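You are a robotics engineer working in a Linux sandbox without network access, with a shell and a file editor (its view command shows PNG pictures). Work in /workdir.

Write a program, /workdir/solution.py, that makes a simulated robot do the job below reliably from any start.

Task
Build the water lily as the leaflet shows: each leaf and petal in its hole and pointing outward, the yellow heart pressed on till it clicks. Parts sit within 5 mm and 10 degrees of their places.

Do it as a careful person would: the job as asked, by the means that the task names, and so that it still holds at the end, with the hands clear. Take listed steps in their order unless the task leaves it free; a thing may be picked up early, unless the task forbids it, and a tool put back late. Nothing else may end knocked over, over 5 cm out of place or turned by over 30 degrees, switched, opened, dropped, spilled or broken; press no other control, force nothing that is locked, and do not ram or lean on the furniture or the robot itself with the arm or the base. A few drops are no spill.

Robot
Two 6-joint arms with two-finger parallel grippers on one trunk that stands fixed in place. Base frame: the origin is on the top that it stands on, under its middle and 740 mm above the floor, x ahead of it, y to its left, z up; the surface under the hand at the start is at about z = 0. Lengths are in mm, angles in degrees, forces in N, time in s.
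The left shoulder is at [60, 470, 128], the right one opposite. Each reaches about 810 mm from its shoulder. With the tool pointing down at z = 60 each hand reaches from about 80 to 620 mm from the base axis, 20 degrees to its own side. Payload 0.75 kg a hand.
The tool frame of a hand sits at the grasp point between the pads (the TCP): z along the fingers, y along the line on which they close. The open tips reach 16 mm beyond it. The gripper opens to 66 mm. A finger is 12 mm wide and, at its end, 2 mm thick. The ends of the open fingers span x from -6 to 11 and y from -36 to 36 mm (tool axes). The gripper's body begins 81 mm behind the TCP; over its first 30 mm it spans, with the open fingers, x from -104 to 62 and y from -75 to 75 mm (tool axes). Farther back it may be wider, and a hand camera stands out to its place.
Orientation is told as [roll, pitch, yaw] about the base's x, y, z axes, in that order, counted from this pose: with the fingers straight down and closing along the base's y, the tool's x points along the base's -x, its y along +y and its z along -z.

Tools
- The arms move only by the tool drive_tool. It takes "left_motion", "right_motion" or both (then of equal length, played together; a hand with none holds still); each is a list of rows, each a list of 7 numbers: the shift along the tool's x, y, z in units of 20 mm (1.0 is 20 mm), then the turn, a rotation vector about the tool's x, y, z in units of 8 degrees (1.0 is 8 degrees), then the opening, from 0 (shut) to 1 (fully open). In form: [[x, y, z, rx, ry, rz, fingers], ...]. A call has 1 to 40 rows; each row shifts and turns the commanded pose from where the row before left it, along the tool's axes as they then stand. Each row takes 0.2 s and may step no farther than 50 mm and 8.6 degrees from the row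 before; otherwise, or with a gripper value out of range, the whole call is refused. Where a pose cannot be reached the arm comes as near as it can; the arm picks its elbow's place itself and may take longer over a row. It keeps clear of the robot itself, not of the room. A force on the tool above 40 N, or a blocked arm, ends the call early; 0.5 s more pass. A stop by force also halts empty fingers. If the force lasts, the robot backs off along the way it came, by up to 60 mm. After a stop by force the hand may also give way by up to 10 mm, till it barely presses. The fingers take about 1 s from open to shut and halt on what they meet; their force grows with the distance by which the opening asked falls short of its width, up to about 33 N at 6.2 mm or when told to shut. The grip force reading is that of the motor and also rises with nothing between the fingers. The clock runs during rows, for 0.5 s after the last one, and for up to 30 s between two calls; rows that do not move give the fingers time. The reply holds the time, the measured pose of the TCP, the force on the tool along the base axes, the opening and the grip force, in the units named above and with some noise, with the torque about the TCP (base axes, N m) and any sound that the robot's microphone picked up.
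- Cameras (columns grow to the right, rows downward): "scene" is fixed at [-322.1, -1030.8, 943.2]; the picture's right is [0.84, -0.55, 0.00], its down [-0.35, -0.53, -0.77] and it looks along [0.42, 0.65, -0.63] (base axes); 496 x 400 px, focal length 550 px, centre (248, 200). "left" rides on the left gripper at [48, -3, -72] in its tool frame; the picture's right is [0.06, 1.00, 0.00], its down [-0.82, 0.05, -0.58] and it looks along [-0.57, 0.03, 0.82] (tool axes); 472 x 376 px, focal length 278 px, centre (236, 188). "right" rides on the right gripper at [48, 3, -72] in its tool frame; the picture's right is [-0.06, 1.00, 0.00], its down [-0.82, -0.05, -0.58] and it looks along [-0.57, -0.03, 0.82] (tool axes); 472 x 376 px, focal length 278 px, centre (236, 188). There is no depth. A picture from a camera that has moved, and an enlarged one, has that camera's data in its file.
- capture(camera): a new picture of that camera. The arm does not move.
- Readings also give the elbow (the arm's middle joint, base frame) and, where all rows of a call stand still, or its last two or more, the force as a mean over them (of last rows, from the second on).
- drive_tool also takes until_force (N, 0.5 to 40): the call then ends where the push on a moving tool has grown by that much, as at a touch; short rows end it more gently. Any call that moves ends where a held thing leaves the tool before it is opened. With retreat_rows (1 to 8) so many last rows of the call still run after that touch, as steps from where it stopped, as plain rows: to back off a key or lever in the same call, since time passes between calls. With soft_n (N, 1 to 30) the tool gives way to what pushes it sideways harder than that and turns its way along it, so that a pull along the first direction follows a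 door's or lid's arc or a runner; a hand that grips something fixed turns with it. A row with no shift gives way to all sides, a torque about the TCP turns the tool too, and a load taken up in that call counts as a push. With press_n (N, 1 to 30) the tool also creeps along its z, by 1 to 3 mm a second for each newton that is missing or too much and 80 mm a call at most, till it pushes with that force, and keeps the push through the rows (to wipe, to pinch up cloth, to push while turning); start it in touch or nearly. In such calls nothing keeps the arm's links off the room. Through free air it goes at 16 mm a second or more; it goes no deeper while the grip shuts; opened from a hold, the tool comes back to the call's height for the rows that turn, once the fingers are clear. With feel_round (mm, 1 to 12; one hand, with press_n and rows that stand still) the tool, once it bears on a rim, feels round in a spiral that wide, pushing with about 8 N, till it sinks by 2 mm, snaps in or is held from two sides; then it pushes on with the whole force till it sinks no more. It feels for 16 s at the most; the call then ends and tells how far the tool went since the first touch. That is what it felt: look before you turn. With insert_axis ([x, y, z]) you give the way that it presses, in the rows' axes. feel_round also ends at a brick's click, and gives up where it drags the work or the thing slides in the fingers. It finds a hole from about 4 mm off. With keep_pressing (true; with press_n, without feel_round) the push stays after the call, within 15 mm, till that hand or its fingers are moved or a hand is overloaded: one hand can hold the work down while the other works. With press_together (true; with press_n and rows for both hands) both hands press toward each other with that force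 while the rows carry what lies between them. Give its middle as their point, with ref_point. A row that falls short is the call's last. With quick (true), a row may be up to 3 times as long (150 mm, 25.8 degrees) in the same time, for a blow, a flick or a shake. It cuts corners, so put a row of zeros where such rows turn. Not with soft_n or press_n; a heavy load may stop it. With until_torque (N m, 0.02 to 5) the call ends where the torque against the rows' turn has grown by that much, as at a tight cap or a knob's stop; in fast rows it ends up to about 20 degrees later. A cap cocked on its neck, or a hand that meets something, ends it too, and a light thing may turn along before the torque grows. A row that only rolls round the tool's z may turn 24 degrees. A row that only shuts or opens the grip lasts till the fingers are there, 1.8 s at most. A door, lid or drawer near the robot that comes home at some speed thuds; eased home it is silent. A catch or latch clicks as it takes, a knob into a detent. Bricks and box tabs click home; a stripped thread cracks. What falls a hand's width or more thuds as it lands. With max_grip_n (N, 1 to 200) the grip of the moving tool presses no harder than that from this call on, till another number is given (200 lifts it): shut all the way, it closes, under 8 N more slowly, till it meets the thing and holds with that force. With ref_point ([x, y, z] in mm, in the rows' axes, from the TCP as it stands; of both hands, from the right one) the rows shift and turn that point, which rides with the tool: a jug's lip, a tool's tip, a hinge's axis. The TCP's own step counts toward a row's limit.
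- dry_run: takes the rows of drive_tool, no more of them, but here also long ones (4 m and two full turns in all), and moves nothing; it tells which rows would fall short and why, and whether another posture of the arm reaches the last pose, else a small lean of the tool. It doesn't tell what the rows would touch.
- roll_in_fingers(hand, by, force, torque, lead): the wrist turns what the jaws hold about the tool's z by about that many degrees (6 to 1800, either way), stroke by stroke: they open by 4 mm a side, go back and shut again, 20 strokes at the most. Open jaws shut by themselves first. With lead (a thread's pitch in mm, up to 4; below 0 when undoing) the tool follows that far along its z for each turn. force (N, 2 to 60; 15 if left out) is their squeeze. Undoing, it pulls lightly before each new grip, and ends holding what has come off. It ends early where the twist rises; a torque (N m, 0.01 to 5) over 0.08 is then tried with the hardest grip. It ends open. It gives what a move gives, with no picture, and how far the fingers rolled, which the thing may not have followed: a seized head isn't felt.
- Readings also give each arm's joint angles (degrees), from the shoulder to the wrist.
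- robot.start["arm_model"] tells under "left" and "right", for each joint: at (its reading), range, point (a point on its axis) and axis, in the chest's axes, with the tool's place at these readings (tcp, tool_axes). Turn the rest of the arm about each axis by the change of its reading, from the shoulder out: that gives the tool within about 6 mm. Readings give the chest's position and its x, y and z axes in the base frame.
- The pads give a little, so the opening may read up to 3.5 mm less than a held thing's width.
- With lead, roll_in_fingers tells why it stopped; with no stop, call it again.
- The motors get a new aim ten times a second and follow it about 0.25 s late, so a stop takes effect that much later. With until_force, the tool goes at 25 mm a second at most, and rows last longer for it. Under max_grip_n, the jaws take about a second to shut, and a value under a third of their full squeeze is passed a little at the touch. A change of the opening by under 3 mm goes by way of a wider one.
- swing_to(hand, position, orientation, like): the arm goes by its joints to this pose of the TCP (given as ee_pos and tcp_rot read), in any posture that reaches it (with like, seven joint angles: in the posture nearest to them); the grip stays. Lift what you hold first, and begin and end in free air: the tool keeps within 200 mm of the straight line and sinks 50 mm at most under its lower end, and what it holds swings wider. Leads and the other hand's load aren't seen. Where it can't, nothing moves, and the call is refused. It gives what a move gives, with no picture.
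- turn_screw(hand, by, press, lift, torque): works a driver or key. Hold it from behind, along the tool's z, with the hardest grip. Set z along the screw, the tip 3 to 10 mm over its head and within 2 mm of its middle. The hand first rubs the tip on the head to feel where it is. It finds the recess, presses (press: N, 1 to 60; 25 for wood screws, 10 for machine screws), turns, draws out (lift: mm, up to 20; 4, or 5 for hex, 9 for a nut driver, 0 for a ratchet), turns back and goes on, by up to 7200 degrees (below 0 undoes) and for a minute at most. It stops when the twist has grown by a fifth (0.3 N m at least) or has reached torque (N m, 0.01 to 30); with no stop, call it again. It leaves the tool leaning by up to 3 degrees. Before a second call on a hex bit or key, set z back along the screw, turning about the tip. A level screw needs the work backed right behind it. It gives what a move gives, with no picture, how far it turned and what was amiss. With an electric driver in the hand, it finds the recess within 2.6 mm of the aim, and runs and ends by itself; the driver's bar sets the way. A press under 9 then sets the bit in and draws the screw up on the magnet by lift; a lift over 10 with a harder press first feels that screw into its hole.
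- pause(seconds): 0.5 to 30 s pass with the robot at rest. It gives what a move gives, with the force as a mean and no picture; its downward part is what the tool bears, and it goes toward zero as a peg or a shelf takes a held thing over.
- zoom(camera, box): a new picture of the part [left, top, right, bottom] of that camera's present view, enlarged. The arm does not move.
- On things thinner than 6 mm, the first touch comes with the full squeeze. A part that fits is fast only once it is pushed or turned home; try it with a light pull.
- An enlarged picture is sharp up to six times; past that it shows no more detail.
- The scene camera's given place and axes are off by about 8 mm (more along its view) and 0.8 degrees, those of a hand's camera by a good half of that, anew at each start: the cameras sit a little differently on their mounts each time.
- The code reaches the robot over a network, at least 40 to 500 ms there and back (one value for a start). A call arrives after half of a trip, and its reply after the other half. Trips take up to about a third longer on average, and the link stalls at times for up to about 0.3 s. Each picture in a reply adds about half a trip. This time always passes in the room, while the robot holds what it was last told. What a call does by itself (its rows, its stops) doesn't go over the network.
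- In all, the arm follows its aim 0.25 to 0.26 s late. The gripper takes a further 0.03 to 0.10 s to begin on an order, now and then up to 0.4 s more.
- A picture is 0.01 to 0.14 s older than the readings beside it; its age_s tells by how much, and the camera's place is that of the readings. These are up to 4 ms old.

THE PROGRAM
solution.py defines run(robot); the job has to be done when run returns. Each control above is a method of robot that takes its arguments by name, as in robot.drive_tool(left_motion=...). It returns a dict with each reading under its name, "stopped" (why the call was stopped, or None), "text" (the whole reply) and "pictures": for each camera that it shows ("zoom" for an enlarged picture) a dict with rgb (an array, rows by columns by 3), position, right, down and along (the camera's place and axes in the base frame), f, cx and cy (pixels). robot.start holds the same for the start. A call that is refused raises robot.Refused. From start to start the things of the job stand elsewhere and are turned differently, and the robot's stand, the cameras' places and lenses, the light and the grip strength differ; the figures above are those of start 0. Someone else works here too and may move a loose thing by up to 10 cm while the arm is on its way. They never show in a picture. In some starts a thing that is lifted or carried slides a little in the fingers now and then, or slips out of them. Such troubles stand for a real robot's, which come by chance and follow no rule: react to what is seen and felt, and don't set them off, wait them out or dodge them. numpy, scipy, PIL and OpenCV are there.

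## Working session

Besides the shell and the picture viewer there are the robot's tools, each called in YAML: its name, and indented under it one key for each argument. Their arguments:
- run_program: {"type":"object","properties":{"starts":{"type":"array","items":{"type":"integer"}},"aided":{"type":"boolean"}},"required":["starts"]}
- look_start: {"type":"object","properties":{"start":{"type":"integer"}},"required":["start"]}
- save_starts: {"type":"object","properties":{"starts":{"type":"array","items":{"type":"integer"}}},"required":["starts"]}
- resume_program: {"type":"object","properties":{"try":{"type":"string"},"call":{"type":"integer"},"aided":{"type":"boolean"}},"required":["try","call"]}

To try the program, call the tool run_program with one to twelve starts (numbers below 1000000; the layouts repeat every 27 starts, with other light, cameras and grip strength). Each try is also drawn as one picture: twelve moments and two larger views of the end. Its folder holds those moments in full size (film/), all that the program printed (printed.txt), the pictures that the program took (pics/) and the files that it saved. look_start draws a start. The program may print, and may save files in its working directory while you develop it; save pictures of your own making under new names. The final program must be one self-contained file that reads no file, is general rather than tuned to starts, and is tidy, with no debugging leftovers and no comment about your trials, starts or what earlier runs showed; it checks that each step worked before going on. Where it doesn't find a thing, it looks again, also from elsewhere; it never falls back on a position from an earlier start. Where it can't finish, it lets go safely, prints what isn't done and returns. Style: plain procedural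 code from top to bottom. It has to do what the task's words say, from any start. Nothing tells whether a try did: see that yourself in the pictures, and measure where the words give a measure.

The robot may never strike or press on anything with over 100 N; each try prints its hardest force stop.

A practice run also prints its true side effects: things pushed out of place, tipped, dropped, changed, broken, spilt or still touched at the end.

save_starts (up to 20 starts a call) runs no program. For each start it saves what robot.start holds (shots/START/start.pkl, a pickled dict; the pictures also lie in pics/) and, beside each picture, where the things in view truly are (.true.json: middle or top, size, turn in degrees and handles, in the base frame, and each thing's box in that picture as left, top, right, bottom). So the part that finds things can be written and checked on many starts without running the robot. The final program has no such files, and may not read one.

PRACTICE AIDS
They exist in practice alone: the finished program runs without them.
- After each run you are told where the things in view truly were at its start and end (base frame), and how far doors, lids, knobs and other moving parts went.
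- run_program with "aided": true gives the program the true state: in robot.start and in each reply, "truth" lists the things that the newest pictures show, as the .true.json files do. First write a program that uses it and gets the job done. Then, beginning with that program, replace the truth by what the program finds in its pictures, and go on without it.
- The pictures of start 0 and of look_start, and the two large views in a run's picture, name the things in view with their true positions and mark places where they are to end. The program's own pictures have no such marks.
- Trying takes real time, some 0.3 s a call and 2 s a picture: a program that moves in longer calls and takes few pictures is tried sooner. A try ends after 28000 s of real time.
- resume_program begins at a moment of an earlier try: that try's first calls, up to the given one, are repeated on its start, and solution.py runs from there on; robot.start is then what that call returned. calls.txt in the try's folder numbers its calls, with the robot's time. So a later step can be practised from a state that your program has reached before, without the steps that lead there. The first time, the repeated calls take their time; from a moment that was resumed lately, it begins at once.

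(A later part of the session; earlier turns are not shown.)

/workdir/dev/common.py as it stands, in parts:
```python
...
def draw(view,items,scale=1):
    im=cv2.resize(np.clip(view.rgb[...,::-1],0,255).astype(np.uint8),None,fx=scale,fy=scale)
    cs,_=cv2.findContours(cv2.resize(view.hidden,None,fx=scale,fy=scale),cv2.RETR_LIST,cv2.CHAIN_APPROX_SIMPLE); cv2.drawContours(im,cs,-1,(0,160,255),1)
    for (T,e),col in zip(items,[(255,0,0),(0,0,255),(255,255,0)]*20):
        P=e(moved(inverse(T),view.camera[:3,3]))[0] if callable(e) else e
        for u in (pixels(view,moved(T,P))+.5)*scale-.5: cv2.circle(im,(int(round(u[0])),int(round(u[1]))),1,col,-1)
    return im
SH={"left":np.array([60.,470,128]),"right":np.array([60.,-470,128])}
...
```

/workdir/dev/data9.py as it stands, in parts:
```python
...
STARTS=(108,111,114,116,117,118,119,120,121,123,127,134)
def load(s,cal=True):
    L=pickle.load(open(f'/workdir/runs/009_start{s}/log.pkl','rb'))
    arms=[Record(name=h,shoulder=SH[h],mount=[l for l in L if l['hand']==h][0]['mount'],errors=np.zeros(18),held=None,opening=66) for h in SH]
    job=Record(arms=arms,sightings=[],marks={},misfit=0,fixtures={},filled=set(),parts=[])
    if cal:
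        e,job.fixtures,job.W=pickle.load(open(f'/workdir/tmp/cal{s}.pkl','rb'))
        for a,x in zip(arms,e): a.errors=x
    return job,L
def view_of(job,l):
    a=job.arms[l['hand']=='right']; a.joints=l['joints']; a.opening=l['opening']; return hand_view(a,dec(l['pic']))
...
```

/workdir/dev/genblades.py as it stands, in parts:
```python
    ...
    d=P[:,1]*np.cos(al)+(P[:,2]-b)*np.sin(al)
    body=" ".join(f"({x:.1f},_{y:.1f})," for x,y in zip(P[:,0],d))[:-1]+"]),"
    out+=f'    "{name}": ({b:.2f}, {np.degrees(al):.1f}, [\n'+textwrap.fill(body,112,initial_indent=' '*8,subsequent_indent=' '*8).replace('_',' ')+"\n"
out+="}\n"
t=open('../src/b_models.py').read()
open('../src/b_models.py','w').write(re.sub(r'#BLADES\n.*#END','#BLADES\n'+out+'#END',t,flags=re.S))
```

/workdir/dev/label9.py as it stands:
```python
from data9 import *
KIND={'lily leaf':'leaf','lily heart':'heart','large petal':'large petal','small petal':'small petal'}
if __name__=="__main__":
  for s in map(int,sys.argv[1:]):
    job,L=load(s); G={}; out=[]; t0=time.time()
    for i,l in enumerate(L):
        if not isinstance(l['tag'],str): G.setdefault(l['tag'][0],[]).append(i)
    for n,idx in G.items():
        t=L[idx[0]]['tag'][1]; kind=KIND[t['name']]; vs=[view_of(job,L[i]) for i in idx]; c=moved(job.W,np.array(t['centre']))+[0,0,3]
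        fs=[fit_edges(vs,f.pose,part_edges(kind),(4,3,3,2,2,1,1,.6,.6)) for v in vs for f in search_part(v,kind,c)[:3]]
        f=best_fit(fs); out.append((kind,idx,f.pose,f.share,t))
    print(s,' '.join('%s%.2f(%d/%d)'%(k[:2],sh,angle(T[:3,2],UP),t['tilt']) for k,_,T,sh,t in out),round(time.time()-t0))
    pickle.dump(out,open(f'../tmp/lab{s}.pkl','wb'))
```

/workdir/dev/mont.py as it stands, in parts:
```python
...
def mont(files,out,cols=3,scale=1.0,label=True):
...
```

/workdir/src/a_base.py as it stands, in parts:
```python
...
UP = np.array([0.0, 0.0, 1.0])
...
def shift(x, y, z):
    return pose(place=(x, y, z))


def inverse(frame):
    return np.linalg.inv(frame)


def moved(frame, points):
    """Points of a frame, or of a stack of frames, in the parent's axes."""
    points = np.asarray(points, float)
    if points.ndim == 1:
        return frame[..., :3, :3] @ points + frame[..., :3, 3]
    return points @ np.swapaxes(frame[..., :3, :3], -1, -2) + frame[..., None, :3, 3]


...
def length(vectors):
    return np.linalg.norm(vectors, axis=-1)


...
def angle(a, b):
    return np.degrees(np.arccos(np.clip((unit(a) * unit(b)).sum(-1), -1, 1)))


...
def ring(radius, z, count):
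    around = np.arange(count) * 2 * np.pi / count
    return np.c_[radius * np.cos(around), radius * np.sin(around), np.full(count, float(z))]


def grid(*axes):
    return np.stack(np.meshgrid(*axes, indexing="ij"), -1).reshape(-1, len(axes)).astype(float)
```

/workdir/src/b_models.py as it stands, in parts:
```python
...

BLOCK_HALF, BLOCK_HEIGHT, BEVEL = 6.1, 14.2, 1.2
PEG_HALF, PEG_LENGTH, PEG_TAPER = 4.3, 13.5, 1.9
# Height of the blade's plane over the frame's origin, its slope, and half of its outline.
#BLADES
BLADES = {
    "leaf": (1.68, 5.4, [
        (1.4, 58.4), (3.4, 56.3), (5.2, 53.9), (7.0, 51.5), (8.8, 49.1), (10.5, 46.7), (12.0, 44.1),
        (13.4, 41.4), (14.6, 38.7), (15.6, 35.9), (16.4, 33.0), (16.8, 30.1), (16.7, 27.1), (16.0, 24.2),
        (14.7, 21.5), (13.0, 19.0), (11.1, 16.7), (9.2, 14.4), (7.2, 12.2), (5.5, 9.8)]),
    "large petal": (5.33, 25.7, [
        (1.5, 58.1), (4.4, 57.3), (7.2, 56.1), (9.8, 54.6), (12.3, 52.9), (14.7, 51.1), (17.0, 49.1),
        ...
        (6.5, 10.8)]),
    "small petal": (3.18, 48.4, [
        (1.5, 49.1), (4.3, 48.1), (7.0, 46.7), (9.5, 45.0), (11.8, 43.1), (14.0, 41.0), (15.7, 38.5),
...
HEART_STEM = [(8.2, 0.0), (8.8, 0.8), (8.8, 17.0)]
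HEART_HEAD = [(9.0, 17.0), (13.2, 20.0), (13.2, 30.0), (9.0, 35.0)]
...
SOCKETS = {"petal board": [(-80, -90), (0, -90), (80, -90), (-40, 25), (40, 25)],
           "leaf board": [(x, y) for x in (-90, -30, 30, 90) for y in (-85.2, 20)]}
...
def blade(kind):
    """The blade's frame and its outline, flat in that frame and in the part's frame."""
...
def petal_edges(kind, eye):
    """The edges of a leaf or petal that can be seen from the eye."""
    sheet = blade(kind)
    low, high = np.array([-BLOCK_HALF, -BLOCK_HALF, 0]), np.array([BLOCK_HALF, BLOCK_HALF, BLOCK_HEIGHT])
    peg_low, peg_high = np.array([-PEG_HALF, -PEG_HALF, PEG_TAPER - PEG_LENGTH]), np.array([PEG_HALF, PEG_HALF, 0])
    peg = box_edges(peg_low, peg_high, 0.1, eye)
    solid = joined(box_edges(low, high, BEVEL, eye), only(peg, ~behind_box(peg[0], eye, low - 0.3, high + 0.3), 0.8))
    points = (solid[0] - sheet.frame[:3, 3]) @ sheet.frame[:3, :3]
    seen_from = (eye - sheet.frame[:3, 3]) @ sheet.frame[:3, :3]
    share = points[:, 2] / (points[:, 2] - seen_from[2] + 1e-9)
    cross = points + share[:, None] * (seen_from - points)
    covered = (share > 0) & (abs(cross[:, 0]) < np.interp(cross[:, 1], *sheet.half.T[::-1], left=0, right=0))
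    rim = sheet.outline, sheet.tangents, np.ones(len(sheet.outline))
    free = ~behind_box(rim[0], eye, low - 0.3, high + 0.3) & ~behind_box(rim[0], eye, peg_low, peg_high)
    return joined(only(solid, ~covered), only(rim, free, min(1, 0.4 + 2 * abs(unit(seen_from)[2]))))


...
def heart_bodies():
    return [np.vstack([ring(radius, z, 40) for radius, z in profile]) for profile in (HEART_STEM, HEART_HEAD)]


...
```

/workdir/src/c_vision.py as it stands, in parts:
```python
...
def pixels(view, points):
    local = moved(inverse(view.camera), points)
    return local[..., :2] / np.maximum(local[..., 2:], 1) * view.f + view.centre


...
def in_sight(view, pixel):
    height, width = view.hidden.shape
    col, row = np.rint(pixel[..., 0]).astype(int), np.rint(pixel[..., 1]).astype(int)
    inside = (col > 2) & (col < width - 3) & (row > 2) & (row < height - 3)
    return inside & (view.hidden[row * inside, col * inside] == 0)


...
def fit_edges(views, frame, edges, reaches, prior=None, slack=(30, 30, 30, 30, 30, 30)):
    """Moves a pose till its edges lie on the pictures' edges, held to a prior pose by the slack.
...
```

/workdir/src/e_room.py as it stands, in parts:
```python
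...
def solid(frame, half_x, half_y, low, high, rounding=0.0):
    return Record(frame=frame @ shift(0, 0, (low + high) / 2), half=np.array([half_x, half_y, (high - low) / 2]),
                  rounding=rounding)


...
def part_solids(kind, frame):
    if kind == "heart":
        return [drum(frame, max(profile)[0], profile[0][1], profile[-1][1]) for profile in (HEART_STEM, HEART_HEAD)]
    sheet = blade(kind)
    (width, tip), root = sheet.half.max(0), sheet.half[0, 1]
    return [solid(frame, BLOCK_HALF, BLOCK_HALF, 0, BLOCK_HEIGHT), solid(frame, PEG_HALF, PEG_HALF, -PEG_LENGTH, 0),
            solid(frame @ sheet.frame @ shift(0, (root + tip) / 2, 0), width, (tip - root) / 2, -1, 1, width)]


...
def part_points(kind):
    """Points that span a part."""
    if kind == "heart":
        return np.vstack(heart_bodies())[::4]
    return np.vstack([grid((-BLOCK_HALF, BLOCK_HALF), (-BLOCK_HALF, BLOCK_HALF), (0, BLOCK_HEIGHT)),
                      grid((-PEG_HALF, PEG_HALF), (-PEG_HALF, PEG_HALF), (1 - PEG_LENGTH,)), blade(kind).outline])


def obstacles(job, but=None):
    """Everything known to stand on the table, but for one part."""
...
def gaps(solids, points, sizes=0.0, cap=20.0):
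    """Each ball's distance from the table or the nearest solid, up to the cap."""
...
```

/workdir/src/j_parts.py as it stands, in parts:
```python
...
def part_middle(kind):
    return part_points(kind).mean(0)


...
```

View /workdir/tmp/m.png

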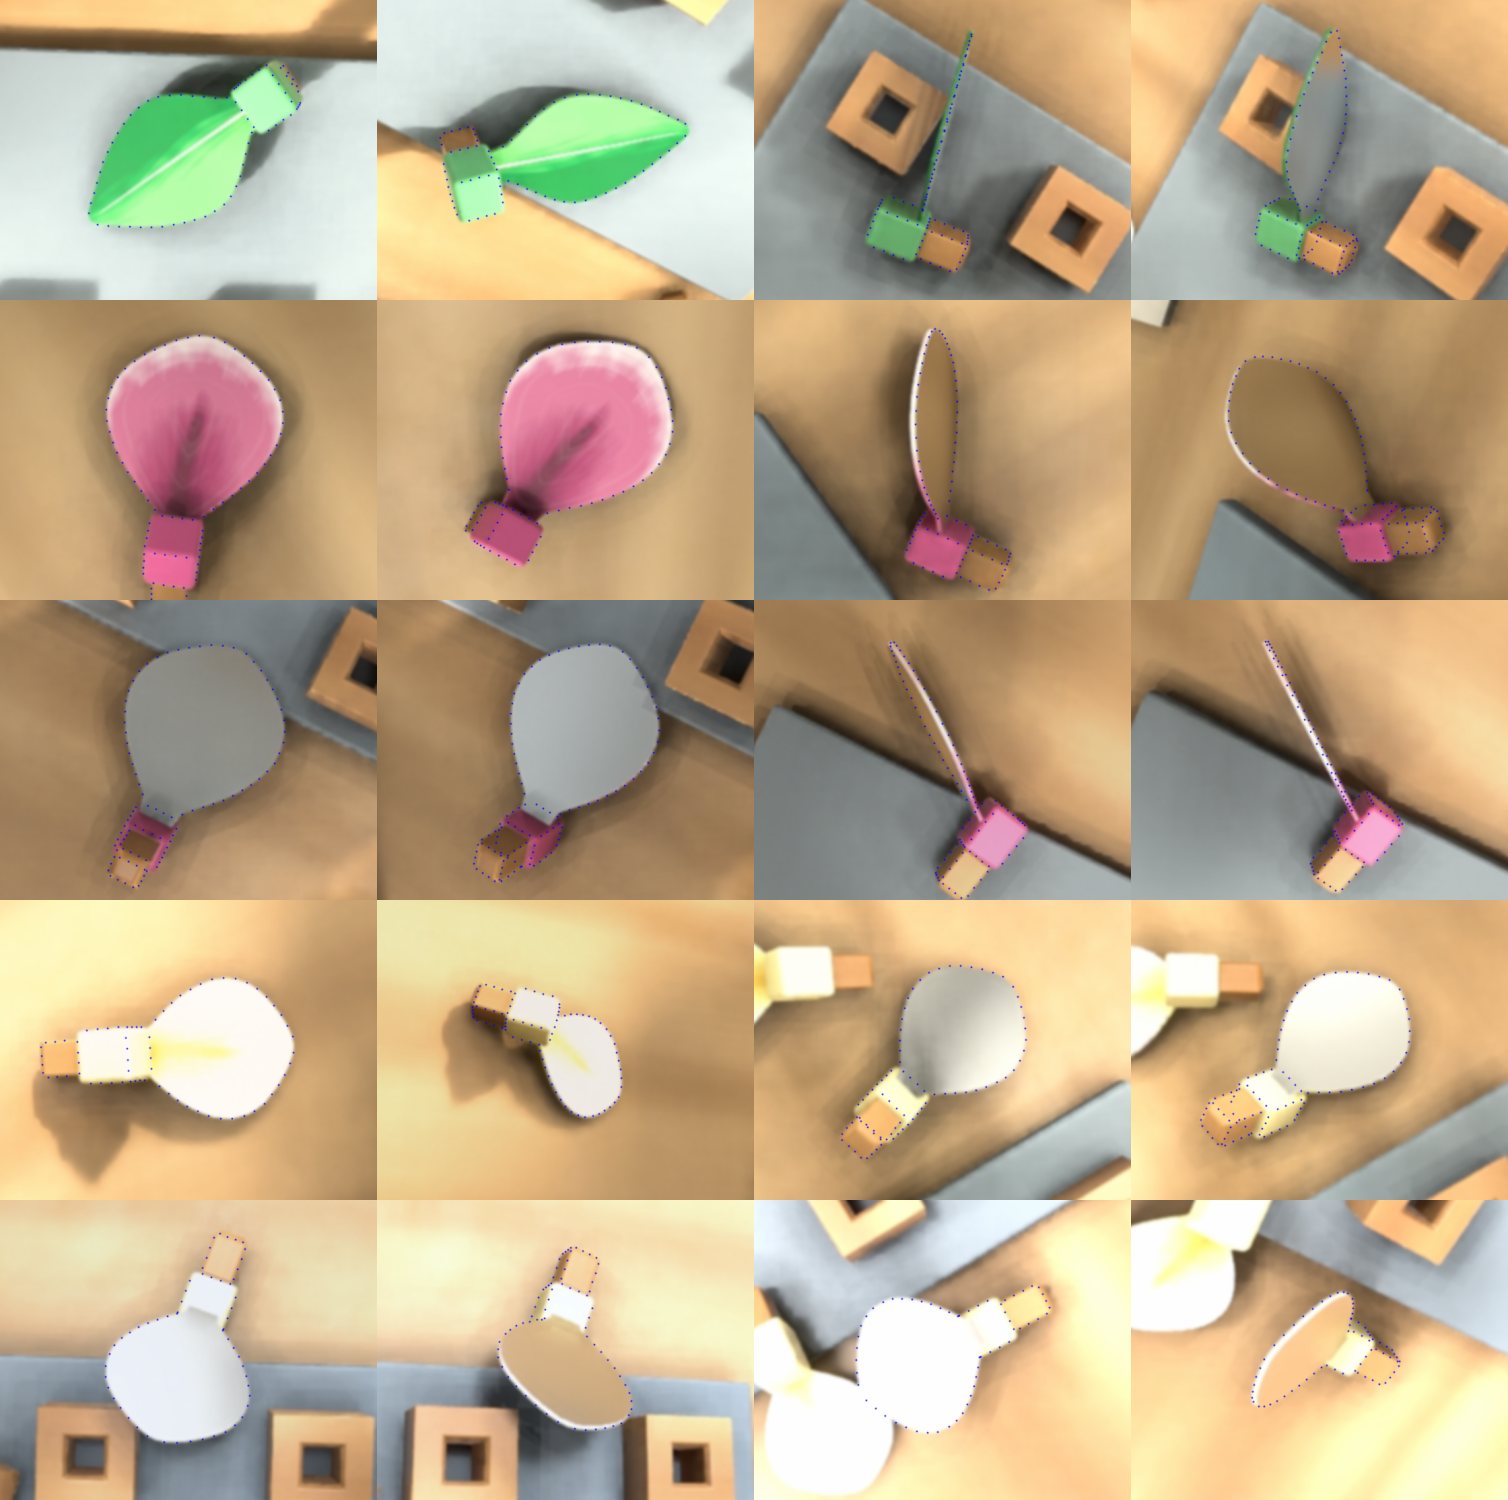

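```bash
cd /workdir/dev; python - <<'E'
import pickle,numpy as np,re,textwrap
out="BLADES = {\n"
for k,name in (('le','leaf'),('la','large petal'),('sm','small petal')):
    g,P=pickle.load(open(f'fit1_{k}.pkl','rb')); a=np.radians(g[7])
    y=P[:,1]*np.cos(a)-P[:,2]*np.sin(a); z=g[6]+P[:,1]*np.sin(a)+P[:,2]*np.cos(a)
    a,b=np.polyfit(y,z,1); al=np.arctan(a); d=y*np.cos(al)+(z-b)*np.sin(al)
    body=" ".join(f"({x:.1f},_{y:.1f})," for x,y in zip(P[:,0],d))[:-1]+"]),"
    out+=f'    "{name}": ({b:.2f}, {np.degrees(al):.1f}, [\n'+textwrap.fill(body,112,initial_indent=' '*8,subsequent_indent=' '*8).replace('_',' ')+"\n"
out+="}\n"
t=open('../src/b_models.py').read()
t=re.sub(r'#BLADES\n.*#END','#BLADES\n'+out+'#END',t,flags=re.S)
t=t.replace('''BLOCK_HALF, BLOCK_HEIGHT, BEVEL = 6.1, 14.2, 1.2
PEG_HALF, PEG_LENGTH, PEG_TAPER = 4.3, 13.5, 1.9''','''BLOCK_LOW, BLOCK_HIGH, BEVEL = np.array([-6.52, -5.93, 0]), np.array([6.52, 5.93, 14.85]), 1.4
PEG_HALF, PEG_LENGTH, PEG_TAPER = 4.47, 13.0, 1.25''')
t=t.replace("low, high = np.array([-BLOCK_HALF, -BLOCK_HALF, 0]), np.array([BLOCK_HALF, BLOCK_HALF, BLOCK_HEIGHT])","low, high = BLOCK_LOW, BLOCK_HIGH")
t=t.replace("""    rim = sheet.outline, sheet.tangents, np.ones(len(sheet.outline))
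""","""    normal = sheet.frame[:3, 2]
    facing = np.sign(((eye - sheet.outline) * np.cross(normal, sheet.tangents)).sum(1) * seen_from[2])
    rim = sheet.outline - np.outer(facing, normal) * (0 if kind == "leaf" else 0.4), sheet.tangents, np.ones(len(facing))
""")
open('../src/b_models.py','w').write(t)
t=open('../src/e_room.py').read()
t=t.replace("solid(frame, BLOCK_HALF, BLOCK_HALF, 0, BLOCK_HEIGHT)","solid(frame, *BLOCK_HIGH[:2], 0, BLOCK_HIGH[2])").replace("grid((-BLOCK_HALF, BLOCK_HALF), (-BLOCK_HALF, BLOCK_HALF), (0, BLOCK_HEIGHT))","grid(*zip(BLOCK_LOW, BLOCK_HIGH))")
open('../src/e_room.py','w').write(t)
E
python - <<'E'
from data9 import *
ims=[]
for s in STARTS:
    job,L=load(s)
    for k,idx,T,sh,t in pickle.load(open(f'../tmp/lab{s}.pkl','rb')):
        if k=='heart':
            for i in idx:
                v=view_of(job,L[i]); a=angle(moved(inverse(T),v.camera[:3,3]),UP)
                im=draw(v,[(T,heart_edges)],3); c=(pixels(v,moved(T,part_middle(k)))*3); ims.append((a,cv2.getRectSubPix(im,(472,376),c)))
ims.sort(key=lambda x:-x[0]); print([round(a) for a,_ in ims])
mont([i for _,i in ims[:6]],'../tmp/m.png',3,1)
E
```

```text
[72, 52, 37, 34, 24, 23, 21, 21, 18, 18, 18, 18, 17, 11, 8, 7, 7, 7, 5, 3, 2, 2, 1, 1]
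```

View /workdir/tmp/m.png

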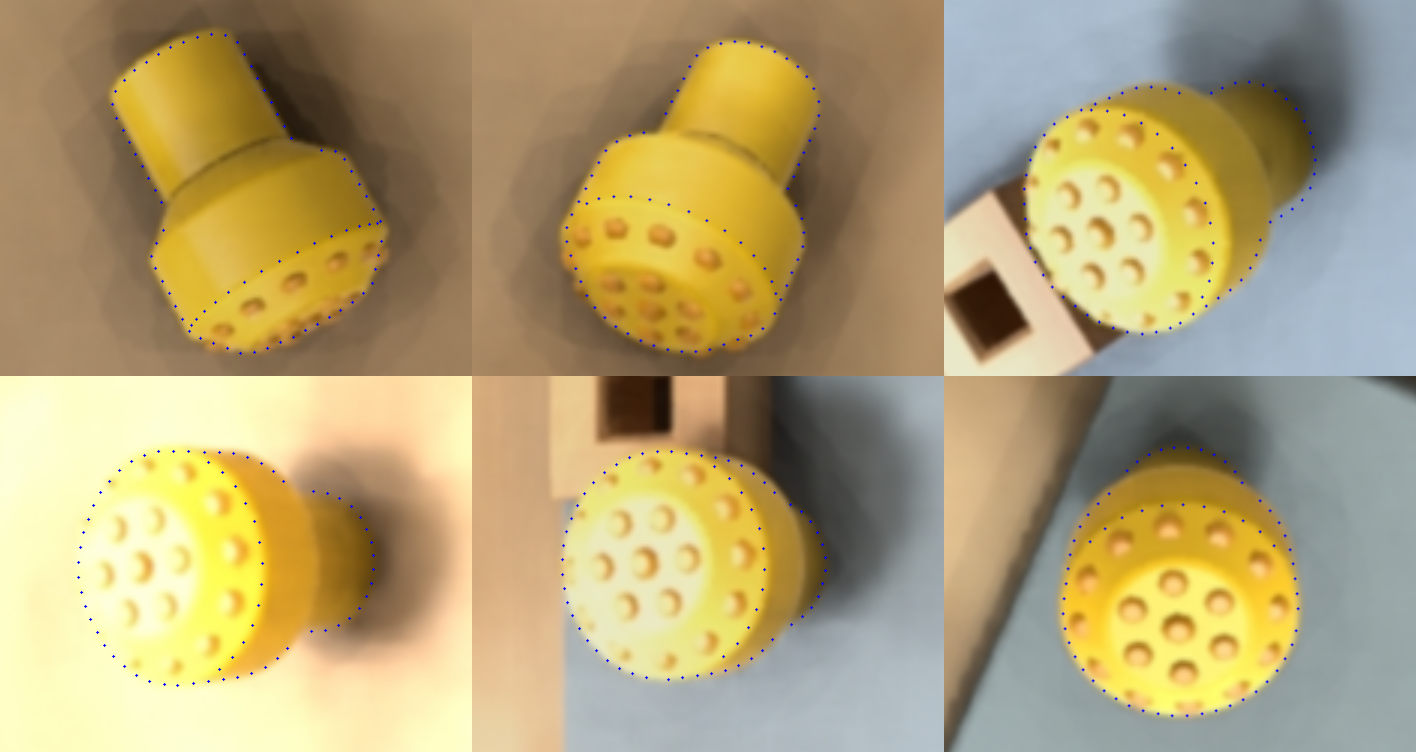

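```bash
cd /workdir/dev; python - <<'E'
from data9 import *
sets=[]
for s in STARTS:
    if s in (111,121): continue
    job,L=load(s)
    for k,idx,T,sh,t in pickle.load(open(f'../tmp/lab{s}.pkl','rb')):
        if k=='heart':
            up=t['tilt']==0
            if up: T=shift(*moved(T,[0,0,27])[:2],t['centre'][2]-18)
            sets.append(([view_of(job,L[i]) for i in idx],T,(5,5,.05,.05,.05,1) if up else (5,5,5,5,5,1),1 if up else 4))
def score(g):
    HEART_STEM[:]=[(g[0]-g[1],0),(g[0],g[1]),(g[0],g[2])]; HEART_HEAD[:]=[(g[0],g[2]),(g[4],g[3]),(g[4],g[5]),(g[6],g[7])]; heart_bodies.cache_clear()
    return np.array([fit_edges(v,T,heart_edges,(1.5,1,.6,.6),T,sl).share for v,T,sl,w in sets])
W=np.array([s[3] for s in sets]); g=np.array([8.4,.6,16.5,20,13,30,8.5,35]); best=score(g)@W
for st in (.6,.3,.15):
    for i in range(8):
        for d in (st,-st):
            while True:
                h=g.copy(); h[i]+=d; v=score(h)@W
                if v>best and h[1]>0: g,best=h,v
                else: break
print(g,score(g))
E
```

```text
[ 8.55  0.6  16.5  21.2  13.6  30.9   8.5  36.05] [0.91 0.89 0.9  0.84 0.88 0.92 0.74 0.95 0.86 0.88]
```

```bash
cd /workdir/dev; (python label9.py 108 111 114 116 117 118 & python label9.py 119 120 121 123 127 134; wait) | sed 's/([^)]*)//g'; python - <<'E'
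from data9 import *
im=np.full((800,1600,3),255,np.uint8)
COL={'leaf':(0,160,0),'large petal':(200,0,255),'small petal':(0,200,200),'heart':(0,120,255),'wood':(40,60,100),'board':(200,100,0),'pad':(0,0,0),'blade':(255,200,0),'socket':(0,0,200)}
def plot(k,c,w):
    for off,cc in ((0,c+10),(800,(c+10)/w)):
        for r,g,b in np.log(cc): cv2.circle(im,(int(off+400+(r-g)*350),int(500-off*.15-(g-b)*330)),1,COL[k],-1)
rng=np.random.default_rng(0)
for s in STARTS:
    job,L=load(s); wood={}
    for h in SH:
        ws=[]
        for l in L:
            if l['hand']==h and l['tag']=='survey':
                v=view_of(job,l); c=v.rgb[v.hidden==0][::37]; c=c[(c[:,0]>1.2*c[:,2])&(c[:,0]<245)]+10; ws.append(np.median(c/c[:,1:2],0))
        wood[h]=np.median(ws,0); print(s,h[0],np.log(wood[h])[[0,2]],np.log(ws).std(0)[[0,2]],end=' ')
    print()
    def samp(v,P):
        u=pixels(v,P); u=u[in_sight(v,u)].round().astype(int); return v.rgb[u[:,1],u[:,0]]
    for k,idx,T,sh,t in pickle.load(open(f'../tmp/lab{s}.pkl','rb')):
        for i in idx:
            v=view_of(job,L[i]); w=wood[L[i]['hand']]
            plot(k,samp(v,moved(T,rng.uniform(-4,4,(12,3))+[0,0,25 if k=='heart' else 9])),w)
            if k=='small petal': plot('blade',samp(v,moved(T@blade(k).frame,rng.uniform(-10,10,(8,3))*[1,1,0]+[0,35,0])),w)
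            plot('wood',samp(v,np.array([p for p in rng.uniform(-70,70,(14,3))*[1,1,0]+T[:3,3]*[1,1,0] if length(p-moved(T,part_middle(k)))>55 and gaps([x for x in obstacles(job)],p[None]+[0,0,12])[0]>11.9])).reshape(-1,3),w) if 0 else None
            P=rng.uniform(-70,70,(20,3))*[1,1,0]+T[:3,3]*[1,1,0]; P=P[(length(P-moved(T,part_middle(k)))>55)&(gaps(obstacles(job),P+[0,0,12])>11.9)]; plot('wood',samp(v,P),w)
    for l in L:
        if l['tag'] in 'bp' if isinstance(l['tag'],str) else 0:
            v=view_of(job,l); w=wood[l['hand']]; n='petal board' if l['hand']=='left' else 'leaf board'
            if l['tag']=='p': plot('pad',samp(v,moved(job.fixtures['pad'],ring(74,20,5))),w)
            else: plot('board',samp(v,moved(job.fixtures[n],ring(80,8,5))),w); plot('socket',samp(v,moved(job.fixtures[n],np.array([(x+9,y,23) for x,y in SOCKETS[n]]))),w)
for o,y in ((400,500),(1200,380)):
    for k in range(-5,6): cv2.line(im,(o+k*70,0),(o+k*70,800),(220,220,220) if k else (90,90,90)); cv2.line(im,(o-400,y+k*66),(o+400,y+k*66),(220,220,220) if k else (90,90,90))
cv2.imwrite('../tmp/m.png',im)
E
```

```text
119 la0.92 la0.84 la0.91 la0.91 he0.72 le0.90 sm0.87 sm0.89 sm0.84 le0.82 16
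120 la0.95 la0.80 la0.91 la0.89 sm0.87 he0.64 le0.80 le0.91 sm0.83 sm0.72 18
121 la0.86 la0.71 la0.83 la0.84 he0.80 sm0.90 sm0.91 le0.86 le0.87 15
123 he0.78 la0.82 la0.83 sm0.91 le0.64 sm0.86 sm0.73 sm0.91 15
127 la0.80 la0.72 la0.85 he0.81 sm0.84 sm0.91 le0.82 le0.88 sm0.86 19
134 he0.69 la0.88 la0.91 la0.91 sm0.88 sm0.76 sm0.81 sm0.88 16
108 la0.92 he0.77 la0.91 la0.89 la0.75 sm0.83 sm0.87 sm0.65 le0.87 le0.66 18
111 la0.92 he0.69 la0.90 la0.92 sm0.86 sm0.88 sm0.53 le0.84 sm0.67 16
114 la0.93 he0.74 la0.94 la0.85 sm0.88 le0.80 sm0.87 le0.92 sm0.74 16
116 la0.89 he0.74 la0.91 la0.81 la0.89 sm0.88 sm0.82 le0.74 le0.83 sm0.84 sm0.88 21
117 la0.78 la0.78 la0.81 he0.73 sm0.74 sm0.87 sm0.86 le0.67 le0.75 14
118 la0.92 la0.77 he0.79 la0.87 le0.91 le0.89 sm0.85 sm0.84 15
108 l [ 0.19 -0.32] [0.01 0.01] 108 r [ 0.22 -0.35] [0.   0.01] 
111 l [ 0.16 -0.23] [0.   0.01] 111 r [ 0.13 -0.2 ] [0.   0.01] 
114 l [ 0.18 -0.31] [0.02 0.01] 114 r [ 0.2  -0.33] [0.01 0.02] 
116 l [ 0.19 -0.29] [0.03 0.01] 116 r [ 0.17 -0.25] [0.01 0.01] 
117 l [ 0.19 -0.25] [0.   0.01] 117 r [ 0.18 -0.27] [0.   0.01] 
118 l [ 0.2 -0.3] [0.01 0.01] 118 r [ 0.24 -0.3 ] [0.01 0.01] 
119 l [ 0.18 -0.28] [0.02 0.02] 119 r [ 0.23 -0.33] [0.   0.01] 
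120 l [ 0.22 -0.32] [0.   0.01] 120 r [ 0.21 -0.29] [0.   0.01] 
121 l [ 0.21 -0.27] [0.   0.01] 121 r [ 0.23 -0.29] [0. 0.] 
123 l [ 0.22 -0.34] [0.   0.01] 123 r [ 0.19 -0.34] [0.05 0.07] 
127 l [ 0.16 -0.3 ] [0.   0.01] 127 r [ 0.15 -0.3 ] [0. 0.] 
134 l [ 0.18 -0.27] [0.01 0.01] 134 r [ 0.17 -0.28] [0.   0.01] 
```

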